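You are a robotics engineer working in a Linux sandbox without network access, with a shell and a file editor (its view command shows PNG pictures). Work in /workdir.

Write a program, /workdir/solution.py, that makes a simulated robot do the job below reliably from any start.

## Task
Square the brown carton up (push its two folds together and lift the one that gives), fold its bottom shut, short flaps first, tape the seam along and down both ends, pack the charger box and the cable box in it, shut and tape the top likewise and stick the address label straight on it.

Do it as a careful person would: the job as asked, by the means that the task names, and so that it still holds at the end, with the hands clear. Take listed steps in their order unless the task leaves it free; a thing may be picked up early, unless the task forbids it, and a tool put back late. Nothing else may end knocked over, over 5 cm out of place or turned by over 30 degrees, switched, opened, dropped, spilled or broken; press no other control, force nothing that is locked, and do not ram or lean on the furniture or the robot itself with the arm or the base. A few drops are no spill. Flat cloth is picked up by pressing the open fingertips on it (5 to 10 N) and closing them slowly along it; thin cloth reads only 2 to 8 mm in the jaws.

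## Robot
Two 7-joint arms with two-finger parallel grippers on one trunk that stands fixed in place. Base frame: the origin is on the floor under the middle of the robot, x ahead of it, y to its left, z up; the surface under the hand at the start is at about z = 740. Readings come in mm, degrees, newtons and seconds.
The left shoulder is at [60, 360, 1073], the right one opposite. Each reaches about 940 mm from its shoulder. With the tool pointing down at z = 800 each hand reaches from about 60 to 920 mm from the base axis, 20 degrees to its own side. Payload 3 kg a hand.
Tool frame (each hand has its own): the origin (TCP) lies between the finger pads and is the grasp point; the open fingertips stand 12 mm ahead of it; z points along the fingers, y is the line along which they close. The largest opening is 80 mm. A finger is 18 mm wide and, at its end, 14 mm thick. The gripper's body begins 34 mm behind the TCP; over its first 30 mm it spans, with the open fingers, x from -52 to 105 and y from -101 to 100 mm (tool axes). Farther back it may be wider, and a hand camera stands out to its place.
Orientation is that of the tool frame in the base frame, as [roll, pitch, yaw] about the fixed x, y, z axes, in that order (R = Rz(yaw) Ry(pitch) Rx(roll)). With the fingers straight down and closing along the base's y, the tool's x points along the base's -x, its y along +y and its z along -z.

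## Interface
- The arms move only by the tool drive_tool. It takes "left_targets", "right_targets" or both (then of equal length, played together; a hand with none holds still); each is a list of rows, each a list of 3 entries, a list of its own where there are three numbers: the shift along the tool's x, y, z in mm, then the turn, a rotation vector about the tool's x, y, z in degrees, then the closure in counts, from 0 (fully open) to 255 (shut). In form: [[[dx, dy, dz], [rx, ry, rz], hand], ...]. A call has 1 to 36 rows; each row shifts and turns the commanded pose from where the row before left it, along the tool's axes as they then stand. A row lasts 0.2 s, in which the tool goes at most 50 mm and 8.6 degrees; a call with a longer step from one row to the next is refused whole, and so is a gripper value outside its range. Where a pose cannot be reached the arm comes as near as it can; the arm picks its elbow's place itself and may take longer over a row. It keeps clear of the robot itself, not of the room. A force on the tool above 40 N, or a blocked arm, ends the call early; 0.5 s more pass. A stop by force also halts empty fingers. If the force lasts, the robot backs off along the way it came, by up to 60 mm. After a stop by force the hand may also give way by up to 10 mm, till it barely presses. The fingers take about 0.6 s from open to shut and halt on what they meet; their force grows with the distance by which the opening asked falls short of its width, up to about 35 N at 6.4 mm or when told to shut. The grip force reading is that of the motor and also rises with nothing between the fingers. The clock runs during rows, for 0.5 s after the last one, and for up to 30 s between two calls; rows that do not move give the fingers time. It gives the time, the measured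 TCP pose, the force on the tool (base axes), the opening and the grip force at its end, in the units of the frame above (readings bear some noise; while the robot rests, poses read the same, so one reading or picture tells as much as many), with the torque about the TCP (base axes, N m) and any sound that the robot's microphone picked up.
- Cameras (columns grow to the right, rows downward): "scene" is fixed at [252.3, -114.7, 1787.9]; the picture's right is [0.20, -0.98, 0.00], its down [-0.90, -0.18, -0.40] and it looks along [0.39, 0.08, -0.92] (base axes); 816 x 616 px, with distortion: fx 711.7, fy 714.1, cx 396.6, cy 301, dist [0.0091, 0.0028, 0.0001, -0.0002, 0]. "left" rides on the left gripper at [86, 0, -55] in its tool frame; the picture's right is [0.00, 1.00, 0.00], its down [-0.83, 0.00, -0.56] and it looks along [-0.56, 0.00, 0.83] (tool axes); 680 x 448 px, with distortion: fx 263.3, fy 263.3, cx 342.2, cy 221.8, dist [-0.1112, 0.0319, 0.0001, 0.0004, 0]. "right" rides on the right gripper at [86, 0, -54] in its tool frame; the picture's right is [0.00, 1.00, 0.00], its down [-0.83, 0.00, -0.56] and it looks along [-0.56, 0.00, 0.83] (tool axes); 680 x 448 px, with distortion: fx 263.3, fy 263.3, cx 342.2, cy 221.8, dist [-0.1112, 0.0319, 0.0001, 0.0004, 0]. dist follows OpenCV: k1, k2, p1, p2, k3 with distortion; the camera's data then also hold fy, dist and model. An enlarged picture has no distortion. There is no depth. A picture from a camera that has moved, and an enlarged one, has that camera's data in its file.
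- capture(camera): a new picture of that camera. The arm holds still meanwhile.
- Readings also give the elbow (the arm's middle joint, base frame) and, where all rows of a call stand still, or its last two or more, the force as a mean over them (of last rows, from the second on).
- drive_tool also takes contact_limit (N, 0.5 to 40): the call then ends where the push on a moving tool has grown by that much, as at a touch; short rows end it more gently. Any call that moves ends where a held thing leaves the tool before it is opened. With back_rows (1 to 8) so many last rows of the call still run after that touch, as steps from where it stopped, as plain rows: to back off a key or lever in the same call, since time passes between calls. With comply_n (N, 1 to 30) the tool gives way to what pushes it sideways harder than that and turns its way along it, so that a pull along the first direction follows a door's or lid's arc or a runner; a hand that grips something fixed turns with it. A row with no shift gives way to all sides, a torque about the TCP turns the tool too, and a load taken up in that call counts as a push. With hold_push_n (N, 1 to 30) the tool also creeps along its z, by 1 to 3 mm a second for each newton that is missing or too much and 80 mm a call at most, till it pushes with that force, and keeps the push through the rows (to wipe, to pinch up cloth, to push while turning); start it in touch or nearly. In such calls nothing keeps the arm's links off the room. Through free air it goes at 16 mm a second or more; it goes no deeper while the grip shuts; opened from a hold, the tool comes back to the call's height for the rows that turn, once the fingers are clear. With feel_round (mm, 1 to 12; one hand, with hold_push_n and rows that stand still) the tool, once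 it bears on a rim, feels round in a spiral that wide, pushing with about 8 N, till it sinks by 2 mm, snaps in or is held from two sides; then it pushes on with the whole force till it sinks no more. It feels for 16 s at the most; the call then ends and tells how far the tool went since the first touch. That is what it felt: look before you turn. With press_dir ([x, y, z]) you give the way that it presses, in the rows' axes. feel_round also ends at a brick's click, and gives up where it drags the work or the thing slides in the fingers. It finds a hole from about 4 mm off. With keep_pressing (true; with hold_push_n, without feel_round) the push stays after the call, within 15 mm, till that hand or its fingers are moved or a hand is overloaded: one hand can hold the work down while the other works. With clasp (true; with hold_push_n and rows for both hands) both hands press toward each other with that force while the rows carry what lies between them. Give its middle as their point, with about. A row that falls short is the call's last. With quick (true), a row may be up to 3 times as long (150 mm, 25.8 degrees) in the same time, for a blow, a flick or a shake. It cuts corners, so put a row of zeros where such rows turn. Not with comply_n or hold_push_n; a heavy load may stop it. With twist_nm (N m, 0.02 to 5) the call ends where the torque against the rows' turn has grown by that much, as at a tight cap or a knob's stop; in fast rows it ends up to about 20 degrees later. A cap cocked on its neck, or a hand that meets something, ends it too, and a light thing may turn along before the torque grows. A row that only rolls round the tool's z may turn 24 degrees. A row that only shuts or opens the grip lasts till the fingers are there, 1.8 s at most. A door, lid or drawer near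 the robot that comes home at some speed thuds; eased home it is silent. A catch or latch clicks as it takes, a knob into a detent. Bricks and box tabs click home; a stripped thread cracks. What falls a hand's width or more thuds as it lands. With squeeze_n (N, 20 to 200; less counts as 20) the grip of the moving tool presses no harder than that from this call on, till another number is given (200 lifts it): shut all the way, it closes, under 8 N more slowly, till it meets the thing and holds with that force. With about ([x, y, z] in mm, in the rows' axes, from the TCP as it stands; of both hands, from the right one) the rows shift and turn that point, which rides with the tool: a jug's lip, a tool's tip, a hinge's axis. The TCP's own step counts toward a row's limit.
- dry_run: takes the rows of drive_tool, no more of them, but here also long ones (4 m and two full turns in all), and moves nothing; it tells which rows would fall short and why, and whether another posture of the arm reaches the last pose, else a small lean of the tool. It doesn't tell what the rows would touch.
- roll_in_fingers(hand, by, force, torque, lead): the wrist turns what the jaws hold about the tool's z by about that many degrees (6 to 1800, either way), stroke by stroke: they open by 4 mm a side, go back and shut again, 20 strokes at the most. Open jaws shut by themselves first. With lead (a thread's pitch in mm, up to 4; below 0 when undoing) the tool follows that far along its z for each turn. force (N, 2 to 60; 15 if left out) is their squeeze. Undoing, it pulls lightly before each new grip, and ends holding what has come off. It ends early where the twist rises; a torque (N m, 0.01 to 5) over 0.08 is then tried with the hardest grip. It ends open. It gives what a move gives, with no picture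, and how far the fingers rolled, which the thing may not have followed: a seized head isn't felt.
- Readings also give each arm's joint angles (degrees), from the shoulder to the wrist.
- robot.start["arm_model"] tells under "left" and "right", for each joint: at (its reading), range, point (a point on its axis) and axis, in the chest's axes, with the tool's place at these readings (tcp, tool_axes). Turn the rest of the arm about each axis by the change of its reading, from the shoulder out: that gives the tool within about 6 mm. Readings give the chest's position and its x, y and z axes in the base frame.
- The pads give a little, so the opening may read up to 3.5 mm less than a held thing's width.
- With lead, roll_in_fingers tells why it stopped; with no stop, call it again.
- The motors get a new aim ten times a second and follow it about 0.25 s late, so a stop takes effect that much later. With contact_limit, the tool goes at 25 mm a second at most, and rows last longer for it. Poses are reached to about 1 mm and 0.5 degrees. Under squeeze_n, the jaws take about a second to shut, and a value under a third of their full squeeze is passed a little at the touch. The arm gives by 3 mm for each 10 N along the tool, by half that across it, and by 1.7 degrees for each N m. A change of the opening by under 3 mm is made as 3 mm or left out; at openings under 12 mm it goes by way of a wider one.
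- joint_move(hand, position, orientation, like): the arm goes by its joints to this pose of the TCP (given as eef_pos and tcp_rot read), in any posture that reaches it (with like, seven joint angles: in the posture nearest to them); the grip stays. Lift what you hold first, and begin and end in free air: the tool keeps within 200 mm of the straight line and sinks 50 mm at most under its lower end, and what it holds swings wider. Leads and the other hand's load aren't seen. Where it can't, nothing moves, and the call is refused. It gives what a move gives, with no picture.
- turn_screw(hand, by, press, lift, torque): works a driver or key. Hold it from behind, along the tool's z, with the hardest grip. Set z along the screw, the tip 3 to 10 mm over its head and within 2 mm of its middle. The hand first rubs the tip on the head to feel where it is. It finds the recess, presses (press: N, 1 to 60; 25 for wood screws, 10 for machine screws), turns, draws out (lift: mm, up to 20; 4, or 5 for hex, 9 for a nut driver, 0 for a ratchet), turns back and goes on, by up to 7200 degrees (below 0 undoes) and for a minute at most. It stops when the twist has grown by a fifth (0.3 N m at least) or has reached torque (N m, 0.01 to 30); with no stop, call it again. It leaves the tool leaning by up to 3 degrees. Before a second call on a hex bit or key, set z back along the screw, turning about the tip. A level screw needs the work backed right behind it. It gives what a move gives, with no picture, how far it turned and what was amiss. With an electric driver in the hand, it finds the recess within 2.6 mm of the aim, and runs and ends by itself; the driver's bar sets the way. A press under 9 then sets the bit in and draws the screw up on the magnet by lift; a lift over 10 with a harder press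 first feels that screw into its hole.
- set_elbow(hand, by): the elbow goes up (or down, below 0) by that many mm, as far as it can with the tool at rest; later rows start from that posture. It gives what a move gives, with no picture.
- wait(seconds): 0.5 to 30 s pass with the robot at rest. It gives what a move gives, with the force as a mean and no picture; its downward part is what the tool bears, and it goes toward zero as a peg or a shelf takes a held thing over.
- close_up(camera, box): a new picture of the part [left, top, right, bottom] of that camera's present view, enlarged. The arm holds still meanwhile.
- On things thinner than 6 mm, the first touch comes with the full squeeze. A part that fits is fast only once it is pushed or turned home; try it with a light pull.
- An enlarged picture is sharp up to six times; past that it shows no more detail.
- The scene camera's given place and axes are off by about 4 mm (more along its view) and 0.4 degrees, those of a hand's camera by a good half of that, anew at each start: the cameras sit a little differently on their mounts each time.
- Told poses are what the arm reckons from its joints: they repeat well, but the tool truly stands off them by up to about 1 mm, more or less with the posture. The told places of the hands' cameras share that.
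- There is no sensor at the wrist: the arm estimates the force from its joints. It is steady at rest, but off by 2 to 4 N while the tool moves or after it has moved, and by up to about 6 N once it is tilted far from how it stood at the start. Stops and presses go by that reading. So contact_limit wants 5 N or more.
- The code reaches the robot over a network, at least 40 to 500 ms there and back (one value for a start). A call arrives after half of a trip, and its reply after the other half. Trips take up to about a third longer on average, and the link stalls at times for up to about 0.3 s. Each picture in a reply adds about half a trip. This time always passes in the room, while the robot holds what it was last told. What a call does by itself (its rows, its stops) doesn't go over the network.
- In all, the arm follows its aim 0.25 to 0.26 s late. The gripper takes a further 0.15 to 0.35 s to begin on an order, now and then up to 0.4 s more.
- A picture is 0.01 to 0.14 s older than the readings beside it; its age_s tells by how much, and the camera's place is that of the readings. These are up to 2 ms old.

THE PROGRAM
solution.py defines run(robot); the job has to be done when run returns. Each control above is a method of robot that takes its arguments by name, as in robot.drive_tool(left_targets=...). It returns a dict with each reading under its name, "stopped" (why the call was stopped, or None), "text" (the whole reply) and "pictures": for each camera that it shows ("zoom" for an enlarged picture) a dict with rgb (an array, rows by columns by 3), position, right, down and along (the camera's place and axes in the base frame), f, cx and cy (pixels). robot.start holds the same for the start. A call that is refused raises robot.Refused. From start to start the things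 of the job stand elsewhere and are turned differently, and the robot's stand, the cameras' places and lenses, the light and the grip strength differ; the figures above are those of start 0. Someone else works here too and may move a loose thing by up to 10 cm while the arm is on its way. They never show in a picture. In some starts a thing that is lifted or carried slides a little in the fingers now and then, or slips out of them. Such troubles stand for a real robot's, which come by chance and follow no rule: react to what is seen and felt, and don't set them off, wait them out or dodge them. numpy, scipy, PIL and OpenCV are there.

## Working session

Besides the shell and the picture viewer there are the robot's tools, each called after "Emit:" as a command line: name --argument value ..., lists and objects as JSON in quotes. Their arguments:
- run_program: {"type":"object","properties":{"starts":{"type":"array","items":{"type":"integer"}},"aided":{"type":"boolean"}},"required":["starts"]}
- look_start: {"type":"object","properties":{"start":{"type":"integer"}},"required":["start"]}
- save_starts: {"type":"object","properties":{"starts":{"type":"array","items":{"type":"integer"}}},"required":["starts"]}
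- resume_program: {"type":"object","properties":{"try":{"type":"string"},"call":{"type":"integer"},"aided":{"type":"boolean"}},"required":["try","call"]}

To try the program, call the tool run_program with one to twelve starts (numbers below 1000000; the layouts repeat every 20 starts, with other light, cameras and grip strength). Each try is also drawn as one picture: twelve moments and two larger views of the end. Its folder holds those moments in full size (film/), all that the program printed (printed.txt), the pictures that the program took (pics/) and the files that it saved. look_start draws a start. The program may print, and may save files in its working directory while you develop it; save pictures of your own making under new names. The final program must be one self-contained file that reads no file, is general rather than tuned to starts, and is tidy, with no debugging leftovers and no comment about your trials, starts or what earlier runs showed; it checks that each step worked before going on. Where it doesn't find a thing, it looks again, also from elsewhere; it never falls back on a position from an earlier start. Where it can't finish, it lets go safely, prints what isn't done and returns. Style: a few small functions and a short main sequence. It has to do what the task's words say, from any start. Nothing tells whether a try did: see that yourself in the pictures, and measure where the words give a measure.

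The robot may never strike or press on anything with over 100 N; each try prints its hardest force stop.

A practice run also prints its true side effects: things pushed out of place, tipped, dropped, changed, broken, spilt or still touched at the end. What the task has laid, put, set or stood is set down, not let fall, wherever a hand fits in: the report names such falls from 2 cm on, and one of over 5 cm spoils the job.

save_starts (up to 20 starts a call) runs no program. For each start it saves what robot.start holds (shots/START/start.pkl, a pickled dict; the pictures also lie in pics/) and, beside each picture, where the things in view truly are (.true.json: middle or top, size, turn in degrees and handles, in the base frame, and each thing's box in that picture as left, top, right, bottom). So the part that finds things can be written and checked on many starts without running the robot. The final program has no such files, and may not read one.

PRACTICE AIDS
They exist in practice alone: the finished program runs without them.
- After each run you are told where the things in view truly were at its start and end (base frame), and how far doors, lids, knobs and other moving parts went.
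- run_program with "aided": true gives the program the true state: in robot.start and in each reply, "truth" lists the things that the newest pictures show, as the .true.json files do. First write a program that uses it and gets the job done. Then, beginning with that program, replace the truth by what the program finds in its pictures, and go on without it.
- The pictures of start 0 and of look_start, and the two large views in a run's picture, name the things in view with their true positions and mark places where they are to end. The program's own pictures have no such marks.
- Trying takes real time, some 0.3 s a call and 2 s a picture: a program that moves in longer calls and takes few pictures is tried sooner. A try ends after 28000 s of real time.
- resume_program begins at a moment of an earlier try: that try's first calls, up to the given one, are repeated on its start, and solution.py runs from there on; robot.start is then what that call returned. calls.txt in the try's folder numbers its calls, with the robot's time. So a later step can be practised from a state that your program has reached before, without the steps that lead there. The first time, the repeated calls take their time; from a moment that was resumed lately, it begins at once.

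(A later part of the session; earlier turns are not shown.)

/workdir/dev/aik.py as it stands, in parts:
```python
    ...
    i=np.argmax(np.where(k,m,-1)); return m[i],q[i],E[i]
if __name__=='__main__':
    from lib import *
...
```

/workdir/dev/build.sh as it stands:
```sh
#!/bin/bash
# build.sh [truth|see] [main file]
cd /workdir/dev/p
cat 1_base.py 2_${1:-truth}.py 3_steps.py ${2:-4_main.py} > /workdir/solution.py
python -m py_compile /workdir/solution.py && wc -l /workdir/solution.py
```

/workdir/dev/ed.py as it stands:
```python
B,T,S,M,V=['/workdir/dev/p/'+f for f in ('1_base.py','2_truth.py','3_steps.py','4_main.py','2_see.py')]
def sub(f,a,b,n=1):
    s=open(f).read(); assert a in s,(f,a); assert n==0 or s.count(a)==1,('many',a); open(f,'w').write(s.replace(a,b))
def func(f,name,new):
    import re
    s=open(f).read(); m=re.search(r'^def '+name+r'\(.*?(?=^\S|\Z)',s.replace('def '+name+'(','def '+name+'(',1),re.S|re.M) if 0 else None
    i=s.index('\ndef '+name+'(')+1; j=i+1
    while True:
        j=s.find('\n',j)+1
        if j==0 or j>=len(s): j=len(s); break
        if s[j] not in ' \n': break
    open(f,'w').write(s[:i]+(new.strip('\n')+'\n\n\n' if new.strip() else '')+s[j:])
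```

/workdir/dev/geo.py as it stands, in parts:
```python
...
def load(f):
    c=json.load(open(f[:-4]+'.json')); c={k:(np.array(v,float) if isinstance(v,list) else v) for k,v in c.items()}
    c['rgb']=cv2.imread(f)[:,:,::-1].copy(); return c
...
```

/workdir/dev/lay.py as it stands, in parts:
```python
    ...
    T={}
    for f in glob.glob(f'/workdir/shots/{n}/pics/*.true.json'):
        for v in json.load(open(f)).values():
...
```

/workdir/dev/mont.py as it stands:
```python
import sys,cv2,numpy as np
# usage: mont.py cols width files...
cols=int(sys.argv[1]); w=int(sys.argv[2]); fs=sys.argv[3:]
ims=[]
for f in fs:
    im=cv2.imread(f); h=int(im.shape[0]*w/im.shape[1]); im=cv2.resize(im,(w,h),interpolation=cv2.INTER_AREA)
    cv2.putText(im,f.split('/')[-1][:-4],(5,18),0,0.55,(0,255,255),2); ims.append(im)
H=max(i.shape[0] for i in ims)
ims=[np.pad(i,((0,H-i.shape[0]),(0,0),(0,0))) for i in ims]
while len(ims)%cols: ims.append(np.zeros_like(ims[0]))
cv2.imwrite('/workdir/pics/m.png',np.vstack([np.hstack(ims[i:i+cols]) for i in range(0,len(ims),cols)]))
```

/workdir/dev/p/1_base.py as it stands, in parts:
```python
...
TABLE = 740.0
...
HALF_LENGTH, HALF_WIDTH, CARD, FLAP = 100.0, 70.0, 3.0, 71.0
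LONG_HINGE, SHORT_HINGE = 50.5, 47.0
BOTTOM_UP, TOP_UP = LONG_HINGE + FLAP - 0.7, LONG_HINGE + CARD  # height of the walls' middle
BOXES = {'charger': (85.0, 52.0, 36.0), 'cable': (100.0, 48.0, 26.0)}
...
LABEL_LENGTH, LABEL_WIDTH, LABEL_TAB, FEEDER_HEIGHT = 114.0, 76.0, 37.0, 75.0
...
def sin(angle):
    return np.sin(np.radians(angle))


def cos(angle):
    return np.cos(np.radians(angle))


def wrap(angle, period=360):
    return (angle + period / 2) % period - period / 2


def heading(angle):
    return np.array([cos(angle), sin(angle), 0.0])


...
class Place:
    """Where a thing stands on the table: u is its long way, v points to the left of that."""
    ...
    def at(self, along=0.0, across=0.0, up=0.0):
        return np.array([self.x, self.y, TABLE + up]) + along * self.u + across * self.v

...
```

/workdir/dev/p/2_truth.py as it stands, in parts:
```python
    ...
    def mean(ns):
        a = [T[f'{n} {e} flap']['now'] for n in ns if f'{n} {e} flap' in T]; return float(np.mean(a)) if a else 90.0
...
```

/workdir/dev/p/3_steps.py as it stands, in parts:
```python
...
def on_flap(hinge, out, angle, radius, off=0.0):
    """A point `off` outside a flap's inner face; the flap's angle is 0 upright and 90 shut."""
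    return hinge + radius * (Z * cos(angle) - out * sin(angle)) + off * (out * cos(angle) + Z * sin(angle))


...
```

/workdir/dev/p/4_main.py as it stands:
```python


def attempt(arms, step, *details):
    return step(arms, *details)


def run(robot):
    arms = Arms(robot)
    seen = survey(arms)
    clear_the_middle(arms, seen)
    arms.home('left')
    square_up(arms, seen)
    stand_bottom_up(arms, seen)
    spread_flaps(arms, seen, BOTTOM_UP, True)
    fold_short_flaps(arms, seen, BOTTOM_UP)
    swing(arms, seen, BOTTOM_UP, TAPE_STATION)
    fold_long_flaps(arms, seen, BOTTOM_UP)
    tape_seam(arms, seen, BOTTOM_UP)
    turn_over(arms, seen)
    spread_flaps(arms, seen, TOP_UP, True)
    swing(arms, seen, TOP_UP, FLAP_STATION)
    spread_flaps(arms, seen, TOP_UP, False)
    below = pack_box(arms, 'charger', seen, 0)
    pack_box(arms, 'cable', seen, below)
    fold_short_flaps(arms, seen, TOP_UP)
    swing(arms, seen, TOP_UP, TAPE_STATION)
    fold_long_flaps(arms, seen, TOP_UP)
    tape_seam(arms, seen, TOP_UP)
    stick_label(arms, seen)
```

Emit:
run_program --starts '[9]' --aided true

```text
start 9: the program crashed; ended at 2 s after 2 calls; force stops 0; side effects: none; picture: runs/039_start9/film.png
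truly, at the start (base frame, mm): brown carton middle [564.0, -154.0, 742.0], turned -123.0 degrees; charger box middle [603.0, 125.0, 758.0], turned 133.0 degrees; brown carton inside top [527.0, -130.0, 813.0], turned -123.0 degrees; cable box middle [490.0, 240.0, 753.0], turned -102.0 degrees; address label middle [748.0, 83.0, 815.0], turned -93.0 degrees; brown carton back wall middle [489.0, -271.0, 751.0], turned to 178.0 degrees (shut 90.0, open 0.0); brown carton back bottom flap middle [416.0, -225.0, 751.0], turned to 0.0 degrees (shut 90.0, open 0.0); brown carton right wall middle [473.0, -297.0, 744.0], turned to 2.0 degrees (shut 90.0, open 0.0); brown carton left wall middle [581.0, -128.0, 748.0], turned to 2.0 degrees (shut 90.0, open 0.0); brown carton right bottom flap middle [403.0, -252.0, 744.0], turned to -0.0 degrees (shut 90.0, open 0.0); brown carton front bottom flap middle [492.0, -107.0, 742.0], turned to 0.0 degrees (shut 90.0, open 0.0); brown carton back top flap middle [562.0, -318.0, 751.0], turned to 0.0 degrees (shut 90.0, open 0.0); brown carton left bottom flap middle [511.0, -84.0, 748.0], turned to 0.0 degrees (shut 90.0, open 0.0); brown carton right top flap middle [542.0, -341.0, 744.0], turned to -0.0 degrees (shut 90.0, open 0.0); brown carton front top flap middle [637.0, -200.0, 742.0], turned to 0.0 degrees (shut 90.0, open 0.0); brown carton left top flap middle [650.0, -173.0, 748.0], turned to 0.0 degrees (shut 90.0, open 0.0)
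truly, at the end (base frame, mm): brown carton middle [564.0, -154.0, 742.0], turned -123.0 degrees; charger box middle [603.0, 125.0, 758.0], turned 133.0 degrees; brown carton inside top [527.0, -130.0, 813.0], turned -123.0 degrees; cable box middle [490.0, 240.0, 753.0], turned -102.0 degrees; address label middle [748.0, 83.0, 815.0], turned -93.0 degrees
truly, parts that move: brown carton back wall turns from 90 (shut) to 0 (open) degrees: 178 at the start, 178 to 178 on the way, 178 at the end; brown carton back bottom flap turns from 90 (shut) to 0 (open) degrees: 0 at the start, 0 to 0 on the way, 0 at the end; brown carton right wall turns from 90 (shut) to 0 (open) degrees: 2 at the start, 2 to 2 on the way, 2 at the end; brown carton left wall turns from 90 (shut) to 0 (open) degrees: 2 at the start, 2 to 2 on the way, 2 at the end; brown carton right bottom flap turns from 90 (shut) to 0 (open) degrees: -0 at the start, -0 to -0 on the way, -0 at the end; brown carton front bottom flap turns from 90 (shut) to 0 (open) degrees: 0 at the start, 0 to 0 on the way, 0 at the end; brown carton back top flap turns from 90 (shut) to 0 (open) degrees: 0 at the start, 0 to 0 on the way, 0 at the end; brown carton left bottom flap turns from 90 (shut) to 0 (open) degrees: 0 at the start, 0 to 0 on the way, 0 at the end
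Traceback (most recent call last):
  File "solution.py", line 687, in run
    seen = survey(arms)
  File "solution.py", line 253, in survey
    T = shoot(arms, 'left', ('survey',)); T.update(shoot(arms, 'right', ('survey',)))
  File "solution.py", line 238, in shoot
    pickle.dump(dict(pic=r['pictures'][hand], truth=T, tag=tag, hand=hand), open(f"look_{r['clock']:06.1f}_{tag[0]}.pkl", 'wb'))
                                                                                         ~^^^^^^^^^
KeyError: 'clock'
```

```bash
cd /workdir; sed -i "s/{r\['clock'\]:06.1f}_{tag\[0\]}/{arms.reply['clock']:06.1f}_{tag[0]}_{hand[0]}/" dev/p/2_truth.py; dev/build.sh
```

```text
707 /workdir/solution.py
```

Emit:
run_program --starts '[9]' --aided true

```text
start 9: the program crashed; ended at 3 s after 4 calls; force stops 0; side effects: none; picture: runs/040_start9/film.png
truly, at the start (base frame, mm): brown carton middle [564.0, -154.0, 742.0], turned -123.0 degrees; charger box middle [603.0, 125.0, 758.0], turned 133.0 degrees; brown carton inside top [527.0, -130.0, 813.0], turned -123.0 degrees; cable box middle [490.0, 240.0, 753.0], turned -102.0 degrees; address label middle [748.0, 83.0, 815.0], turned -93.0 degrees; brown carton back wall middle [489.0, -271.0, 751.0], turned to 178.0 degrees (shut 90.0, open 0.0); brown carton back bottom flap middle [416.0, -225.0, 751.0], turned to 0.0 degrees (shut 90.0, open 0.0); brown carton right wall middle [473.0, -297.0, 744.0], turned to 2.0 degrees (shut 90.0, open 0.0); brown carton left wall middle [581.0, -128.0, 748.0], turned to 2.0 degrees (shut 90.0, open 0.0); brown carton right bottom flap middle [403.0, -252.0, 744.0], turned to -0.0 degrees (shut 90.0, open 0.0); brown carton front bottom flap middle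 [492.0, -107.0, 742.0], turned to 0.0 degrees (shut 90.0, open 0.0); brown carton back top flap middle [562.0, -318.0, 751.0], turned to 0.0 degrees (shut 90.0, open 0.0); brown carton left bottom flap middle [511.0, -84.0, 748.0], turned to 0.0 degrees (shut 90.0, open 0.0); brown carton right top flap middle [542.0, -341.0, 744.0], turned to -0.0 degrees (shut 90.0, open 0.0); brown carton front top flap middle [637.0, -200.0, 742.0], turned to 0.0 degrees (shut 90.0, open 0.0); brown carton left top flap middle [650.0, -173.0, 748.0], turned to 0.0 degrees (shut 90.0, open 0.0)
truly, at the end (base frame, mm): brown carton middle [564.0, -154.0, 742.0], turned -123.0 degrees; charger box middle [603.0, 125.0, 758.0], turned 133.0 degrees; brown carton inside top [527.0, -130.0, 813.0], turned -123.0 degrees; cable box middle [490.0, 240.0, 753.0], turned -102.0 degrees; address label middle [748.0, 83.0, 815.0], turned -93.0 degrees; brown carton right wall middle [473.0, -297.0, 744.0], turned to 2.0 degrees (shut 90.0, open 0.0); brown carton back wall middle [489.0, -271.0, 751.0], turned to 178.0 degrees (shut 90.0, open 0.0); brown carton right top flap middle [542.0, -341.0, 744.0], turned to -0.0 degrees (shut 90.0, open 0.0); brown carton back top flap middle [562.0, -318.0, 751.0], turned to 0.0 degrees (shut 90.0, open 0.0); brown carton right bottom flap middle [403.0, -252.0, 744.0], turned to -0.0 degrees (shut 90.0, open 0.0); brown carton back bottom flap middle [416.0, -225.0, 751.0], turned to 0.0 degrees (shut 90.0, open 0.0); red tape gun middle [651.0, -476.0, 769.0], turned 14.0 degrees
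truly, parts that move: brown carton back wall turns from 90 (shut) to 0 (open) degrees: 178 at the start, 178 to 178 on the way, 178 at the end; brown carton back bottom flap turns from 90 (shut) to 0 (open) degrees: 0 at the start, 0 to 0 on the way, 0 at the end; brown carton right wall turns from 90 (shut) to 0 (open) degrees: 2 at the start, 2 to 2 on the way, 2 at the end; brown carton left wall turns from 90 (shut) to 0 (open) degrees: 2 at the start, 2 to 2 on the way, 2 at the end; brown carton right bottom flap turns from 90 (shut) to 0 (open) degrees: -0 at the start, -0 to -0 on the way, -0 at the end; brown carton front bottom flap turns from 90 (shut) to 0 (open) degrees: 0 at the start, 0 to 0 on the way, 0 at the end; brown carton back top flap turns from 90 (shut) to 0 (open) degrees: 0 at the start, 0 to 0 on the way, 0 at the end; brown carton left bottom flap turns from 90 (shut) to 0 (open) degrees: 0 at the start, 0 to 0 on the way, 0 at the end
Traceback (most recent call last):
  File "solution.py", line 687, in run
    seen = survey(arms)
  File "solution.py", line 255, in survey
    return {'carton' if k == 'flat' else k: true_place(T, k) for k in ('flat', 'gun', 'label', 'charger', 'cable')}
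                                            ~~~~~~~~~~^^^^^^
  File "solution.py", line 219, in true_place
    t = T['red tape gun']; return Place(*t['centre'][:2], t['yaw'])
        ~^^^^^^^^^^^^^^^^
KeyError: 'red tape gun'
```

```bash
cd /workdir; ls runs/040_start9 runs/040_start9/pics; python dev/mont.py 2 680 runs/040_start9/pics/*[2-3]_left.png runs/040_start9/pics/*[2-4]_right.png; python - <<'E'
import pickle,glob
for f in sorted(glob.glob('/workdir/runs/040_start9/*.pkl')):
    d=pickle.load(open(f,'rb')); print(f,list(d['truth']),{k:v for k,v in d['pic'].items() if k!='rgb'})
E
```

```text
runs/040_start9:
calls.txt
film
film.png
look_0002.0_survey_l.pkl
look_0002.0_survey_r.pkl
pics
printed.txt
solution.py

runs/040_start9/pics:
000_left.json
000_left.png
000_right.json
000_right.png
000_scene.json
000_scene.png
002_left.json
002_left.png
003_right.json
003_right.png
/workdir/runs/040_start9/look_0002.0_survey_l.pkl ['brown carton', 'charger box', 'inside', 'cable box', 'address label'] {'position': array([ 441.1,  130.4, 1259.7]), 'right': array([-0.0012,  1.    ,  0.0012]), 'down': array([8.281e-01, 3.000e-04, 5.605e-01]), 'along': array([ 0.5605,  0.0017, -0.8281]), 'f': 263.3, 'cx': 342.2, 'cy': 221.8, 'fy': 263.3, 'dist': array([-1.112e-01,  3.190e-02,  1.000e-04,  4.000e-04,  0.000e+00]), 'model': 'radial', 'age_s': 0.016}
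/workdir/runs/040_start9/look_0002.0_survey_r.pkl ['brown carton', 'charger box', 'inside', 'cable box', 'address label'] {'position': array([ 441.1, -402.4, 1259.9]), 'right': array([-7.0e-04,  1.0e+00,  2.2e-03]), 'down': array([ 8.283e-01, -7.000e-04,  5.603e-01]), 'along': array([ 0.5603,  0.0022, -0.8283]), 'f': 263.3, 'cx': 342.2, 'cy': 221.8, 'fy': 263.3, 'dist': array([-1.112e-01,  3.190e-02,  1.000e-04,  4.000e-04,  0.000e+00]), 'model': 'radial', 'age_s': 0.03}
```

View /workdir/pics/m.png

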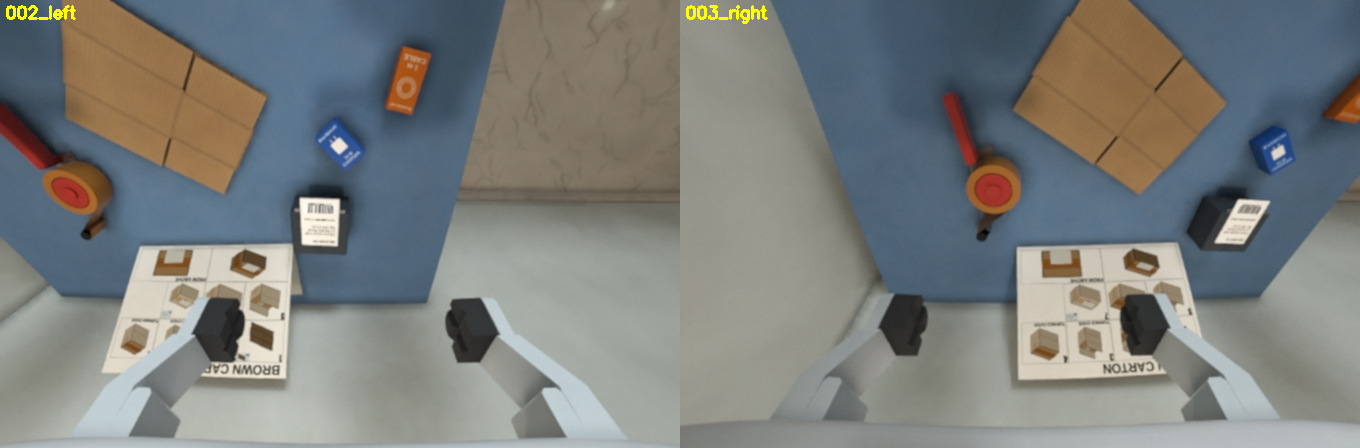

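```bash
cd /workdir; python dev/mont.py 5 340 $(for i in $(seq 0 19); do ls shots/$i/pics/*_left.png; done); ls runs/*/pics/*_left.png runs/*/pics/*_right.png | grep -v /000_ | wc -l
```

```text
21
```

View /workdir/pics/m.png

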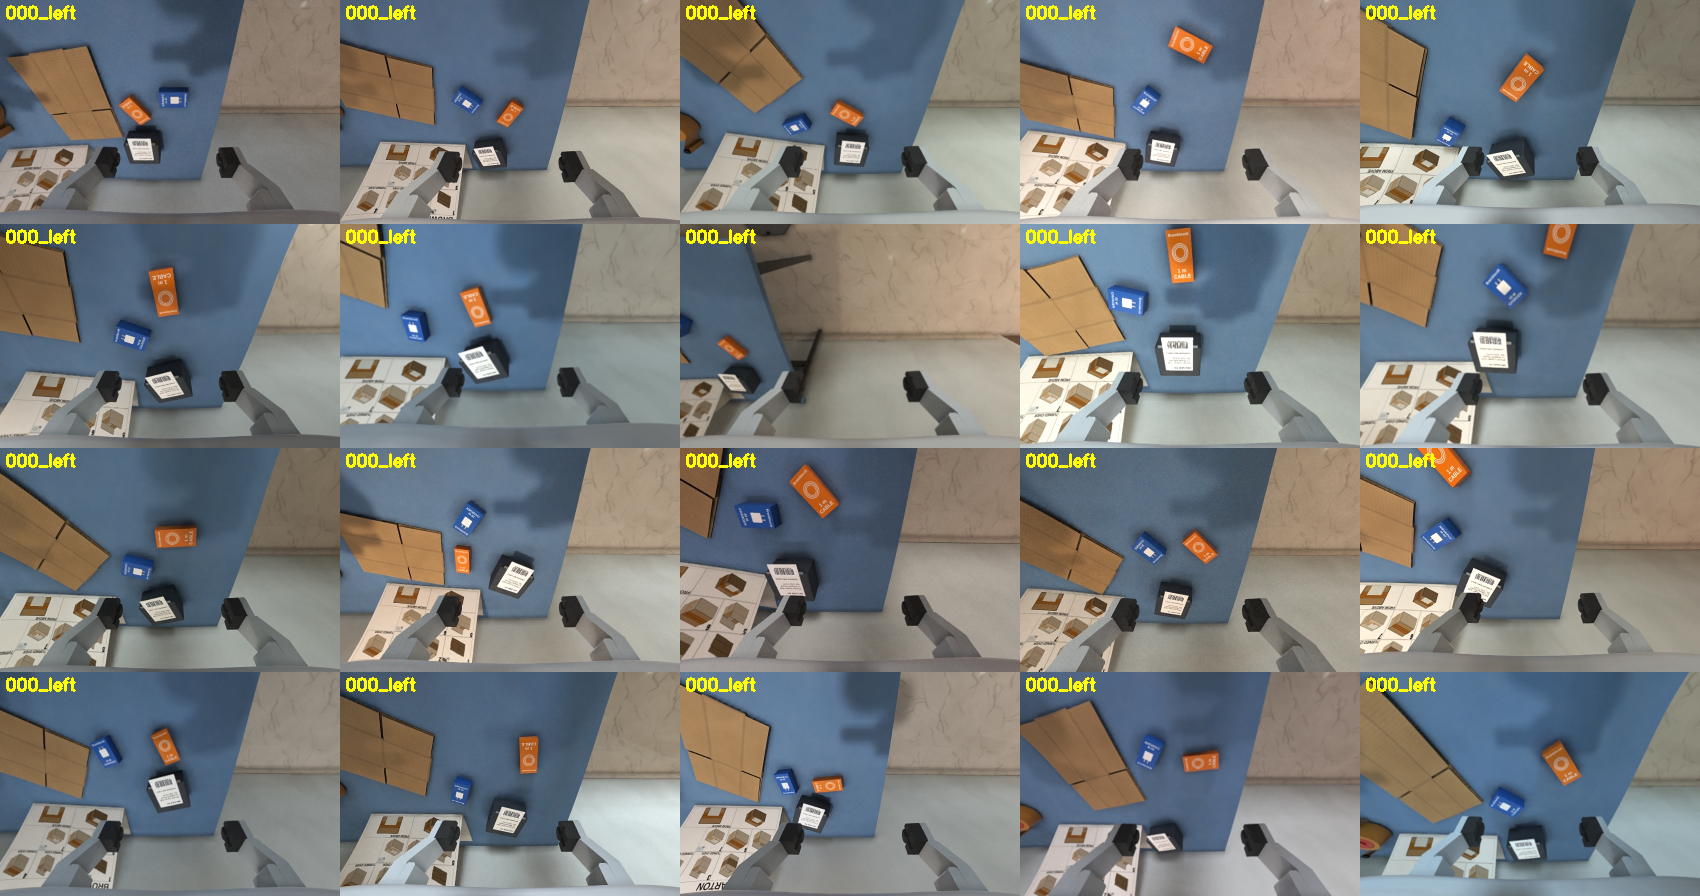

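```bash
cd /workdir; cat > dev/col.py <<'E'
import sys; sys.path.insert(0,'/workdir/dev')
from geo import *; import glob
rows={}; 
im=np.full((800,1000,3),255,np.uint8)
def head(a): return np.array([np.cos(np.radians(a)),np.sin(np.radians(a)),0])
for n in range(20):
    T={}
    for f in glob.glob(f'/workdir/shots/{n}/pics/*.true.json'):
        for v in json.load(open(f)).values():
            if isinstance(v,list): T.update({t['name']:t for t in v if isinstance(t,dict)})
    for cam in ('left','right'):
        c=load(glob.glob(f'/workdir/shots/{n}/pics/*_{cam}.png')[0]); I=cv2.GaussianBlur(c['rgb'].astype('f4'),(0,0),1)+4
        L=np.log(I); ch=np.stack([L[...,0]-L[...,1],L[...,2]-L[...,1],L.mean(-1)],-1)
        blue=(ch[...,1]-ch[...,0]>0.25); blue[285:]=False
        tab=np.median(ch[blue],0); rows.setdefault('table',[]).append(tab)
        d=(ch-tab)[:285].reshape(-1,3)[::7]; col=c['rgb'][:285].reshape(-1,3)[::7]
        x=np.clip(((d[:,0]+1)*280).astype(int),0,999); y=np.clip(((0.9-d[:,1])*330).astype(int),0,799)
        im[y,x]=np.clip(col[:,::-1]*1.2,0,255)
for v in np.arange(-1,2.6,.5): cv2.line(im,(int((v+1)*280),0),(int((v+1)*280),799),(200,200,200)); cv2.putText(im,str(v),(int((v+1)*280),795),0,.5,(0,0,0))
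for v in np.arange(-1.5,1,.5): cv2.line(im,(0,int((.9-v)*330)),(999,int((.9-v)*330)),(200,200,200)); cv2.putText(im,str(v),(0,int((.9-v)*330)),0,.5,(0,0,0))
cv2.imwrite('/workdir/pics/col.png',im)
t=np.array(rows['table']); np.set_printoptions(precision=2); print(t.min(0),t.max(0))
E
python dev/col.py; ls runs/*/pics/*_left.png runs/*/pics/*_right.png | grep -v /000_
```

```text
[-0.32  0.14  4.47] [-0.13  0.25  4.95]
runs/003_start15/pics/004_right.png
runs/003_start15/pics/005_left.png
runs/004_start15/pics/002_right.png
runs/010_start9/pics/027_left.png
runs/010_start9/pics/028_right.png
runs/013_start9/pics/003_right.png
runs/013_start9/pics/007_right.png
runs/013_start9/pics/010_right.png
runs/034_start18/pics/019_left.png
runs/035_start18/pics/020_left.png
runs/036_start18/pics/021_left.png
runs/038_start18/pics/037_left.png
runs/038_start18/pics/040_left.png
runs/038_start18/pics/042_left.png
runs/038_start18/pics/044_left.png
runs/038_start18/pics/047_left.png
runs/038_start18/pics/049_left.png
runs/038_start18/pics/052_left.png
runs/039_start9/pics/002_left.png
runs/040_start9/pics/002_left.png
runs/040_start9/pics/003_right.png
```

View /workdir/pics/col.png

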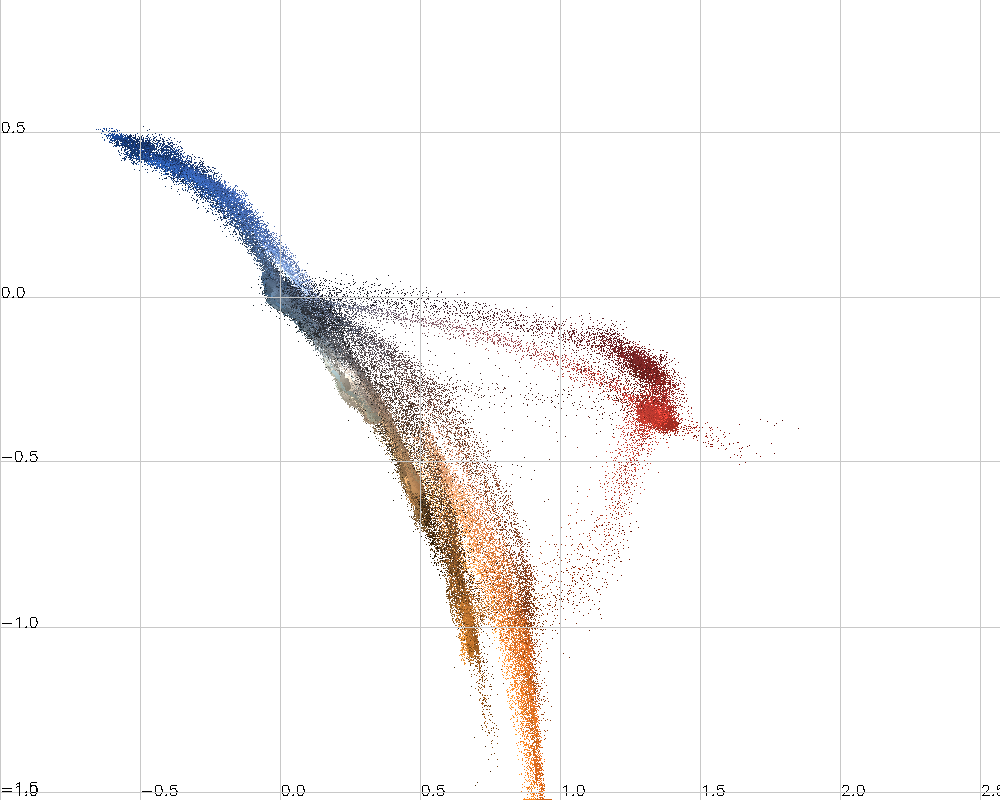

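```bash
cd /workdir; cat > dev/p/2_see.py <<'E'


# ---------------------------------------------------------------- seeing

FINGER_ROW = 282  # below this row a hand's camera sees its own fingers
# For each kind of thing: its colour, the height to aim at, the distance and slant to look from.
KINDS = {'flat': ('card', 8, 470, 19), 'tube': ('card', 90, 470, 36), 'open': ('card', 50, 440, 19),
         'shut': ('card', 40, 400, 19), 'gun': ('gun', 40, 340, 19), 'label': ('white', 75, 240, 19),
         'charger': ('blue', 25, 280, 19), 'cable': ('orange', 20, 280, 19)}


def block(along, across, up):
    return np.array(list(itertools.product(along, across, up)), float)


def outline(kind, shape, middle):
    """The convex parts of a thing, each as its corners (along, across, up)."""
    length, width, span = HALF_LENGTH + CARD, HALF_WIDTH + CARD, LONG_HINGE + FLAP
    if kind == 'flat':
        return [block((-170, 170), (-span + 1, span - 1), (0, 8))]
    if kind == 'tube':
        base = block((-length, length), (-span + 1, span - 1), [0])
        return [np.r_[base, base + [2 * HALF_WIDTH * cos(shape[0]), 0, 2 * width * sin(shape[0])]]]
    if kind == 'shut':
        return [block((-length, length), (-width, width), (0, middle + TOP_UP))]
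    if kind == 'open':
        parts = [block((-length, length), (-width, width), (0, middle + SHORT_HINGE))]
        for angle, out, half, side, up in ((shape[0], Y, HALF_WIDTH, X * (HALF_LENGTH - CARD), LONG_HINGE),
                                           (shape[1], X, HALF_LENGTH, Y * (HALF_WIDTH - CARD), SHORT_HINGE)):
            parts += [np.array([on_flap(way * half + (middle + up) * Z + end * side, way, angle, radius, off)
                                for end, radius, off in block((-1, 1), (0, FLAP), (0, CARD))])
                      for way in (out, -out)]
        return parts
    if kind == 'gun':
        rim = np.array([53.5 * heading(angle) + [40, 9, 0] for angle in range(0, 360, 15)])
        return [block((-153, -27), (-26, -6), (13, 45)), np.r_[rim + 5 * Z, rim + 53 * Z]]
    if kind == 'label':
        return [block((-LABEL_LENGTH / 2, LABEL_LENGTH / 2), (-LABEL_WIDTH / 2, LABEL_WIDTH / 2),
                      [middle or FEEDER_HEIGHT])]
    length, width, height = BOXES[kind]
    return [block((-length / 2, length / 2), (-width / 2, width / 2), (middle, middle + height))]


class View:
    """A picture from a hand's camera, freed of distortion, with its colours told from the table's."""

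    def __init__(self, picture):
        self.lens = np.array([[picture['f'], 0, picture['cx']], [0, picture['fy'], picture['cy']], [0, 0, 1]])
        self.eye = picture['position']
        self.axes = np.column_stack([picture['right'], picture['down'], picture['along']])
        rgb = cv2.undistort(picture['rgb'], self.lens, picture['dist'])[:FINGER_ROW]
        r, g, b = cv2.split(np.log(cv2.GaussianBlur(rgb.astype(np.float32), (0, 0), 0.7) + 4))
        table = b - r >= min(0.2, np.percentile(b - r, 90))
        red, blue, light = (tone - np.median(tone[table]) for tone in (r - g, b - g, g))
        self.light = light
        self.masks = {'card': (blue < -0.42) & (red < 0.76),
                      'gun': (red > 0.75) | (blue < -0.8),
                      'orange': (red > 0.74) & (red < 1.1) & (blue < -0.72),
                      'blue': blue - red > 0.4,
                      'white': (light > 0.3) & (blue < -0.08) & (blue > -0.4)}

    def pixels(self, points):
        seen = (points - self.eye) @ self.axes @ self.lens.T
        return seen[..., :2] / np.maximum(seen[..., 2:], 1)

    def point(self, pixel, up):
        ray = self.axes @ np.linalg.solve(self.lens, [*pixel, 1])
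        return self.eye + ray * (TABLE + up - self.eye[2]) / ray[2]

    def draw(self, place, parts):
        canvas = np.zeros(self.light.shape, np.uint8)
        for part in parts:
            corners = self.pixels(place.at() + part @ np.array([place.u, place.v, Z]))
            hull = cv2.convexHull(np.round(16 * corners).astype(np.int32))
            cv2.fillConvexPoly(canvas, hull, 255, cv2.LINE_AA, 4)
        return canvas

    def blobs(self, colour):
        """The largest patches of a colour, their holes filled."""
        mask = cv2.morphologyEx(self.masks[colour].astype(np.uint8), cv2.MORPH_OPEN, np.ones((2, 2)))
        mask = cv2.morphologyEx(self.masks[colour] & cv2.dilate(mask, np.ones((3, 3))), cv2.MORPH_CLOSE, np.ones((5, 5)))
        contours = cv2.findContours(mask, cv2.RETR_EXTERNAL, cv2.CHAIN_APPROX_SIMPLE)[0]
        return [cv2.drawContours(np.zeros_like(mask), [contour], 0, 255, cv2.FILLED)
                for contour in sorted(contours, key=cv2.contourArea, reverse=True)[:6] if cv2.contourArea(contour) > 200]

    def find(self, kind, shape=(), middle=0.0):
        """The place where the thing's outline best covers a patch of its colour, or None."""
        colour, up = KINDS[kind][:2]

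        def misfit(numbers, blob):
            drawn = self.draw(Place(*numbers), outline(kind, numbers[3:], middle))
            return 1 - cv2.sumElems(cv2.min(drawn, blob))[0] / cv2.sumElems(cv2.max(drawn, blob))[0]

        starts = []
        for blob in self.blobs(colour):
            x, y, _ = self.point(np.argwhere(blob).mean(axis=0)[::-1], up + middle)
            starts += [(np.array([x, y, yaw, *shape], float), blob) for yaw in range(0, 360, 15)]
        if not starts:
            return None
        numbers, blob = min(starts, key=lambda start: misfit(*start))
        for size in (20, 6, 2):
            simplex = numbers + size * np.eye(len(numbers) + 1, len(numbers))
            best = minimize(misfit, numbers, (blob,), 'Nelder-Mead',
                            options={'initial_simplex': simplex, 'xatol': size / 30, 'fatol': 1, 'maxfev': 250})
            numbers = best.x
        self.misfit = best.fun
        return Place(*numbers) if best.fun < 0.22 else None
E
cat > dev/vtest.py <<'E'
import sys,glob,json,time,pickle; sys.path.insert(0,'/workdir/dev')
import numpy as np,cv2,itertools
from geo import load
P='/workdir/dev/p/'
G={'itertools':itertools}; exec(compile(''.join(open(P+f).read() for f in ('1_base.py','2_see.py','3_steps.py')),'sol','exec'),G); globals().update({k:v for k,v in G.items() if k[0]!='_'})
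def truth(n):
    T={}
    for f in glob.glob(f'/workdir/shots/{n}/pics/*.true.json'):
        for v in json.load(open(f)).values():
            if isinstance(v,list): T.update({t['name']:t for t in v if isinstance(t,dict)})
    o={}
    for k,nm,d in (('charger','charger box',90),('cable','cable box',90),('label','address label',90),('gun','red tape gun',0)):
        if nm in T: o[k]=Place(*T[nm]['centre'][:2],T[nm]['yaw']+d)
    if 'brown carton' in T: t=T['brown carton']; p=np.array(t['centre'])+70*heading(t['yaw']); o['flat']=Place(p[0],p[1],t['yaw'])
    return o
def overlay(pic,v,items):
    im=cv2.undistort(pic['rgb'],v.lens,pic['dist'])[:FINGER_ROW,:,::-1].copy()
    for p,kind,mid in items:
        d=v.draw(p,outline(kind,p.shape,mid)); cv2.drawContours(im,cv2.findContours((d>128).astype('u1'),cv2.RETR_LIST,cv2.CHAIN_APPROX_NONE)[0],-1,(0,255,0),1)
    return im
if __name__=='__main__':
    for n in range(20):
        T=truth(n); s=f'{n:2d}'
        for cam in ('left','right'):
            v=View(load(glob.glob(f'/workdir/shots/{n}/pics/*_{cam}.png')[0])); s+=' |'
            for k,t in T.items():
                pts=v.pixels(t.at()+np.vstack(outline(k,(),0))@np.array([t.u,t.v,Z]))
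                if (pts<0).any() or pts[:,0].max()>680 or pts[:,1].max()>295: continue
                p=v.find(k)
                s+=f' {k[:3]} '+('NONE' if p is None else f'{p.x-t.x:.1f},{p.y-t.y:.1f},{wrap(p.yaw-t.yaw,360 if k=="gun" else 180):.1f}')+f'({100*v.misfit:.0f})'
        print(s)
E
time python dev/vtest.py
```

```text
 0 | cha -1.3,-3.8,-1.7(12) cab NONE(44) |
 1 | cha -0.0,0.1,-0.8(10) cab 2.8,-0.4,6.1(21) | gun NONE(37)
 2 | cha -1.7,0.1,5.9(17) cab 3.0,2.4,-0.9(19) | cha NONE(27) cab NONE(27)
 3 | cha 0.1,0.6,2.0(10) cab 1.2,4.7,0.8(19) | cha 6.6,-1.4,0.2(7) lab 4.2,-0.9,-0.4(3)
 4 | cab 5.2,-0.9,2.3(15) | cha 3.6,-3.1,2.1(20) gun 3.9,-4.7,0.3(16)
 5 | cha -0.3,-0.7,1.7(12) cab 1.6,0.1,-1.1(10) | fla 0.3,-3.8,0.0(9)
 6 | cha 0.8,3.2,-5.1(18) cab NONE(23) | cha 6.3,3.4,4.4(11) cab NONE(23)
 7 | cab NONE(31) | cha -3.6,-2.1,3.9(21)
 8 | cha -0.3,2.1,1.0(11) lab 0.0,3.4,0.1(1) | cha 0.7,4.0,-4.1(13) cab NONE(22) gun NONE(41)
 9 | cha -4.1,1.9,0.1(15) lab -2.2,0.2,0.4(2) | cha NONE(34)
10 | cha 1.2,1.1,1.2(15) cab 3.1,0.6,-0.9(14) | cha -2.8,-3.7,-2.7(15)
11 | cha 3.1,-1.1,0.4(12) cab NONE(37) lab 2.6,0.3,0.2(3) | cab NONE(70) gun NONE(41) fla 1.7,-0.2,-0.6(5)
12 | cha -0.7,2.8,2.6(6) cab 1.6,1.6,0.8(10) | cha -3.9,-4.7,-4.0(16) cab NONE(31) gun NONE(41)
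13 | cha -0.4,-2.5,1.9(9) cab 5.5,1.3,-2.7(15) | cha -3.4,5.7,1.8(9)
14 | cha 0.5,0.3,0.7(22) | cha -1.1,-3.3,-2.4(10) lab -2.4,-2.6,0.5(4)
15 | cha -1.4,1.6,3.2(18) cab 1.3,2.8,-3.3(15) lab -1.1,1.9,0.3(3) | cha 5.3,3.6,4.1(10) cab NONE(24)
16 | cha 2.5,-3.3,-2.6(15) cab 4.8,-1.8,1.5(12) | cha -2.6,-6.8,-5.4(18)
17 | cha 7.1,-2.8,-2.5(13) cab NONE(29) | cha -0.6,-5.8,5.7(9) cab NONE(56) gun NONE(39)
18 | cha -1.6,-4.0,-1.9(14) cab NONE(35) | cha NONE(26)
19 | cab 1.1,1.0,-0.8(13) | cha NONE(34)
real	0m5.175s
user	0m4.919s
sys	0m0.333s
```

```bash
cd /workdir; cat > dev/vshow.py <<'E'
from vtest import *
def tile(pic,kind,t=None,mid=0,half=70,z=3):
    v=View(pic); p=v.find(kind,t.shape if t else (),mid)
    im=cv2.undistort(pic['rgb'],v.lens,pic['dist'])[:FINGER_ROW,:,::-1]
    m=v.masks[KINDS[kind][0]].astype('u1')*255
    c=v.pixels((t or p).at(up=KINDS[kind][1]+mid)); A=np.array([[z,0,z*(half-c[0])],[0,z,z*(half-c[1])]]); W=lambda i:cv2.warpAffine(i,A,(2*half*z,2*half*z))
    im=W(im)
    def con(d,col): cv2.drawContours(im,cv2.findContours((W(d)>128).astype('u1'),cv2.RETR_LIST,cv2.CHAIN_APPROX_NONE)[0],-1,col,1)
    con(m,(255,255,0))
    if t: con(v.draw(t,outline(kind,t.shape,mid)),(255,0,255))
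    if p: con(v.draw(p,outline(kind,p.shape,mid)),(0,255,0))
    return cv2.resize(im,(420,420))
if __name__=='__main__':
    L=lambda n,cam:load(glob.glob(f'/workdir/shots/{n}/pics/*_{cam}.png')[0])
    ts=[tile(L(n,cam),k,truth(n)[k],half=h) for n,cam,k,h in ((7,'left','cable',50),(11,'left','cable',50),(3,'left','cable',60),(6,'left','charger',50),(14,'left','charger',50),(4,'right','gun',150),(12,'right','gun',150))]
    ts.append(tile(load('/workdir/runs/040_start9/pics/003_right.png'),'gun',Place(651,-476,14),half=85))
    cv2.imwrite('/workdir/pics/m.png',np.vstack([np.hstack(ts[:4]),np.hstack(ts[4:])]))
E
cd dev; python vshow.py
```

```text
(no output)
```

View /workdir/pics/m.png

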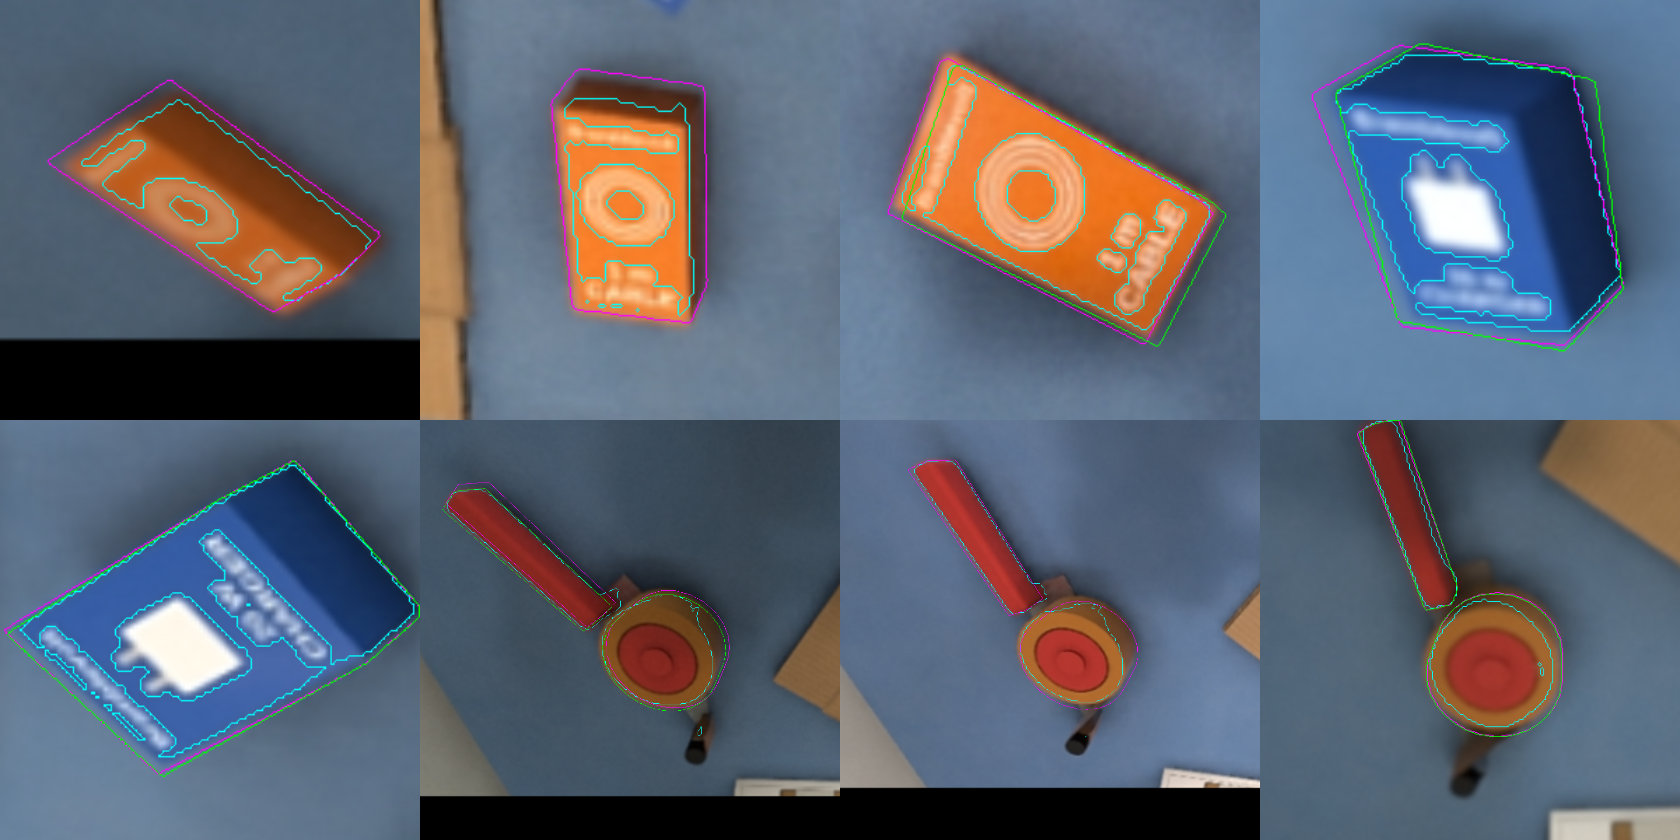

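```bash
cd /workdir/dev; python - <<'E'
from ed import *
sub(V,"""        self.masks = {'card': (blue < -0.42) & (red < 0.76),
                      'gun': (red > 0.75) | (blue < -0.8),
                      'orange': (red > 0.74) & (red < 1.1) & (blue < -0.72),
                      'blue': blue - red > 0.4,""","""        self.masks = {'card': (blue < -0.42) & (red < 0.76),
                      'red': (red > 0.62) & (red + 0.8 * blue > 0.42),
                      'orange': (red > 0.6) & (red + 0.8 * blue < 0.42),
                      'blue': blue - red > 0.3,""")
sub(V,"'gun': ('gun',","'gun': ('red',")
s=open(V).read(); i=s.index("        mask = cv2.morphologyEx(self.masks[colour].astype"); j=s.index("    def find(")
open(V,'w').write(s[:i]+'''        mask = self.masks[colour].astype(np.uint8)
        solid = cv2.morphologyEx(mask, cv2.MORPH_OPEN, np.ones((3, 3)))
        mask = cv2.morphologyEx(mask & cv2.dilate(solid, np.ones((11, 11))) if colour in ('blue', 'orange') else solid,
                                cv2.MORPH_CLOSE, np.ones((5, 5)))
        contours = [contour for contour in cv2.findContours(mask, cv2.RETR_EXTERNAL, cv2.CHAIN_APPROX_SIMPLE)[0]
                    if cv2.contourArea(contour) > 150]
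        contours = sorted(contours, key=cv2.contourArea, reverse=True)[:6]
        if colour in ('blue', 'orange', 'white'):
            contours = [cv2.convexHull(contour) for contour in contours]
        groups = [contours[:2]] if colour == 'red' and contours else [[contour] for contour in contours]
        return [cv2.drawContours(np.zeros_like(mask), group, -1, 255, cv2.FILLED) for group in groups]

'''+s[j:])
E
cat > gfit.py <<'E'
from vtest import *
from scipy.optimize import minimize
F=[('/workdir/runs/040_start9/pics/003_right.png',Place(651,-476,14))]+[(glob.glob(f'/workdir/shots/{n}/pics/*_right.png')[0],truth(n)['gun']) for n in (1,4,8,11,12,17)]
F+=[(f'/workdir/runs/{f}.png',Place(651,-476,14)) for f in ('013_start9/pics/003_right',)]
D=[]
for f,t in F:
    v=View(load(f)); D.append((v,v.blobs('red')[0],t,[t.x,t.y,t.yaw]))
def parts(s):
    x0,x1,yc,a,b,r,z=s
    ring=np.array([heading(k) for k in range(0,360,15)])
    e=np.c_[np.zeros(24),yc+a*ring[:,0],29+b*ring[:,1]]
    return [np.r_[e+x0*X,e+x1*X],ring*r+[40,9,z]]
def mis(v,blob,n,s):
    d=v.draw(Place(*n),parts(s)); return 1-cv2.sumElems(cv2.min(d,blob))[0]/cv2.sumElems(cv2.max(d,blob))[0]
def nm(f,x,size): x=np.array(x,float); return minimize(f,x,method='Nelder-Mead',options=dict(initial_simplex=x+size*np.eye(len(x)+1,len(x)),xatol=.05,fatol=1,maxfev=600)).x
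s=[-153,-27,-16,11,16,35,54]
for it in range(6):
    for v,b,t,n in D: n[:]=nm(lambda x:mis(v,b,x,s),n,2)
    s=nm(lambda s:sum(mis(v,b,n,s) for v,b,t,n in D),s,2); print(s.round(1))
for v,b,t,n in D: print(np.round(np.array(n)-[t.x,t.y,t.yaw],1),round(mis(v,b,n,s),3),v.eye)
E
python gfit.py; python vtest.py
```

```text
[-149.6  -23.5  -15.3   12.8   20.1   35.5   53.1]
[-148.3  -22.7  -15.3   12.6   20.4   35.7   52.4]
[-147.7  -22.1  -15.3   12.5   20.5   35.7   52.1]
[-147.7  -22.1  -15.3   12.5   20.5   35.7   52.1]
[-147.7  -22.1  -15.3   12.5   20.5   35.7   52.1]
[-147.7  -22.1  -15.3   12.5   20.5   35.7   52.1]
[-5.9 -2.1  0.5] 0.069 [ 441.1 -402.4 1259.9]
[-4.1 -0.2  0.5] 0.045 [ 513.2 -290.1 1073.6]
[ 0.6 -6.4  0.5] 0.084 [ 445.8 -434.4 1115.7]
[-1.8 -0.7  0.4] 0.05 [ 405.2 -223.6 1086.7]
[-2.6 -1.5  0.5] 0.051 [ 485.2 -375.1 1047.9]
[-5.  -1.1  0.2] 0.046 [ 378.8 -363.1 1135. ]
[-4.2 -3.5  0.9] 0.064 [ 388.2 -231.9 1137.2]
[ 7.  -0.6 -0.7] 0.007 [ 523.6 -525.5  821.7]
 0 | cha -2.9,-4.1,-1.6(5) cab -0.2,-5.1,0.1(9) |
 1 | cha -0.9,0.5,0.5(3) cab 0.1,0.0,1.7(8) | gun NONE(38)
 2 | cha -1.3,-0.2,2.9(8) cab -0.7,0.9,-0.5(5) | cha -1.6,-1.6,0.3(7) cab 1.3,-0.2,-0.8(6)
 3 | cha -0.5,0.7,0.1(3) cab -1.8,1.9,0.2(2) | cha 5.7,-1.5,0.1(4) lab 3.9,-0.8,-0.2(2)
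 4 | cab 2.5,-0.4,0.6(6) | cha 3.6,-3.4,-0.8(5) gun NONE(41)
 5 | cha -0.9,-0.9,-0.2(3) cab -0.2,-0.1,-0.2(3) | fla 0.4,-3.9,0.0(9)
 6 | cha -0.0,3.4,-3.6(8) cab 1.0,0.2,-1.0(9) | cha 5.2,3.3,1.1(5) cab 5.6,4.6,2.3(7)
 7 | cab 3.7,2.1,0.7(6) | cha -4.1,-2.1,2.5(5)
 8 | cha -1.0,1.8,0.2(4) lab -0.0,3.3,0.1(3) | cha 0.6,3.6,-1.9(4) cab 0.3,4.1,1.5(6) gun NONE(58)
 9 | cha -4.2,1.7,0.2(3) lab -2.5,-0.0,0.5(5) | cha -3.2,-2.9,1.8(6)
10 | cha 0.9,0.8,0.6(3) cab 0.5,1.0,0.1(3) | cha -3.4,-4.6,-1.0(5)
11 | cha 1.9,-0.4,-0.1(3) cab 4.0,-1.5,-3.3(11) lab 2.3,0.6,0.4(2) | cab -0.6,-9.8,-5.1(16) gun NONE(62) fla 1.7,-0.2,-0.6(5)
12 | cha -0.9,2.8,1.3(3) cab -0.6,2.9,0.6(2) | cha -3.8,-5.4,-1.6(7) cab -2.1,-4.9,3.1(8) gun NONE(64)
13 | cha -0.4,-2.9,-0.1(2) cab 1.7,-0.0,0.1(3) | cha -3.7,5.4,0.3(2)
14 | cha -0.9,0.8,0.4(5) | cha -1.3,-2.8,-0.0(4) lab -2.6,-3.0,0.3(2)
15 | cha -1.6,1.2,1.7(4) cab -0.8,2.0,-0.6(3) lab -1.5,1.8,0.1(3) | cha 5.0,3.2,1.9(5) cab 7.7,5.7,0.5(5)
16 | cha 1.7,-2.9,-0.8(4) cab 2.9,-2.2,-0.6(4) | cha -2.5,-6.6,-2.0(5)
17 | cha 6.0,-3.0,-0.7(4) cab 7.4,-1.9,0.7(6) | cha -2.1,-7.0,3.3(4) cab -5.2,-9.1,-7.0(14) gun NONE(62)
18 | cha -1.9,-3.9,-0.7(3) cab 1.9,-1.0,-0.4(3) | cha 1.6,-0.3,-0.3(3)
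19 | cab -1.7,0.6,-0.6(4) | cha 0.4,0.1,1.3(6)
```

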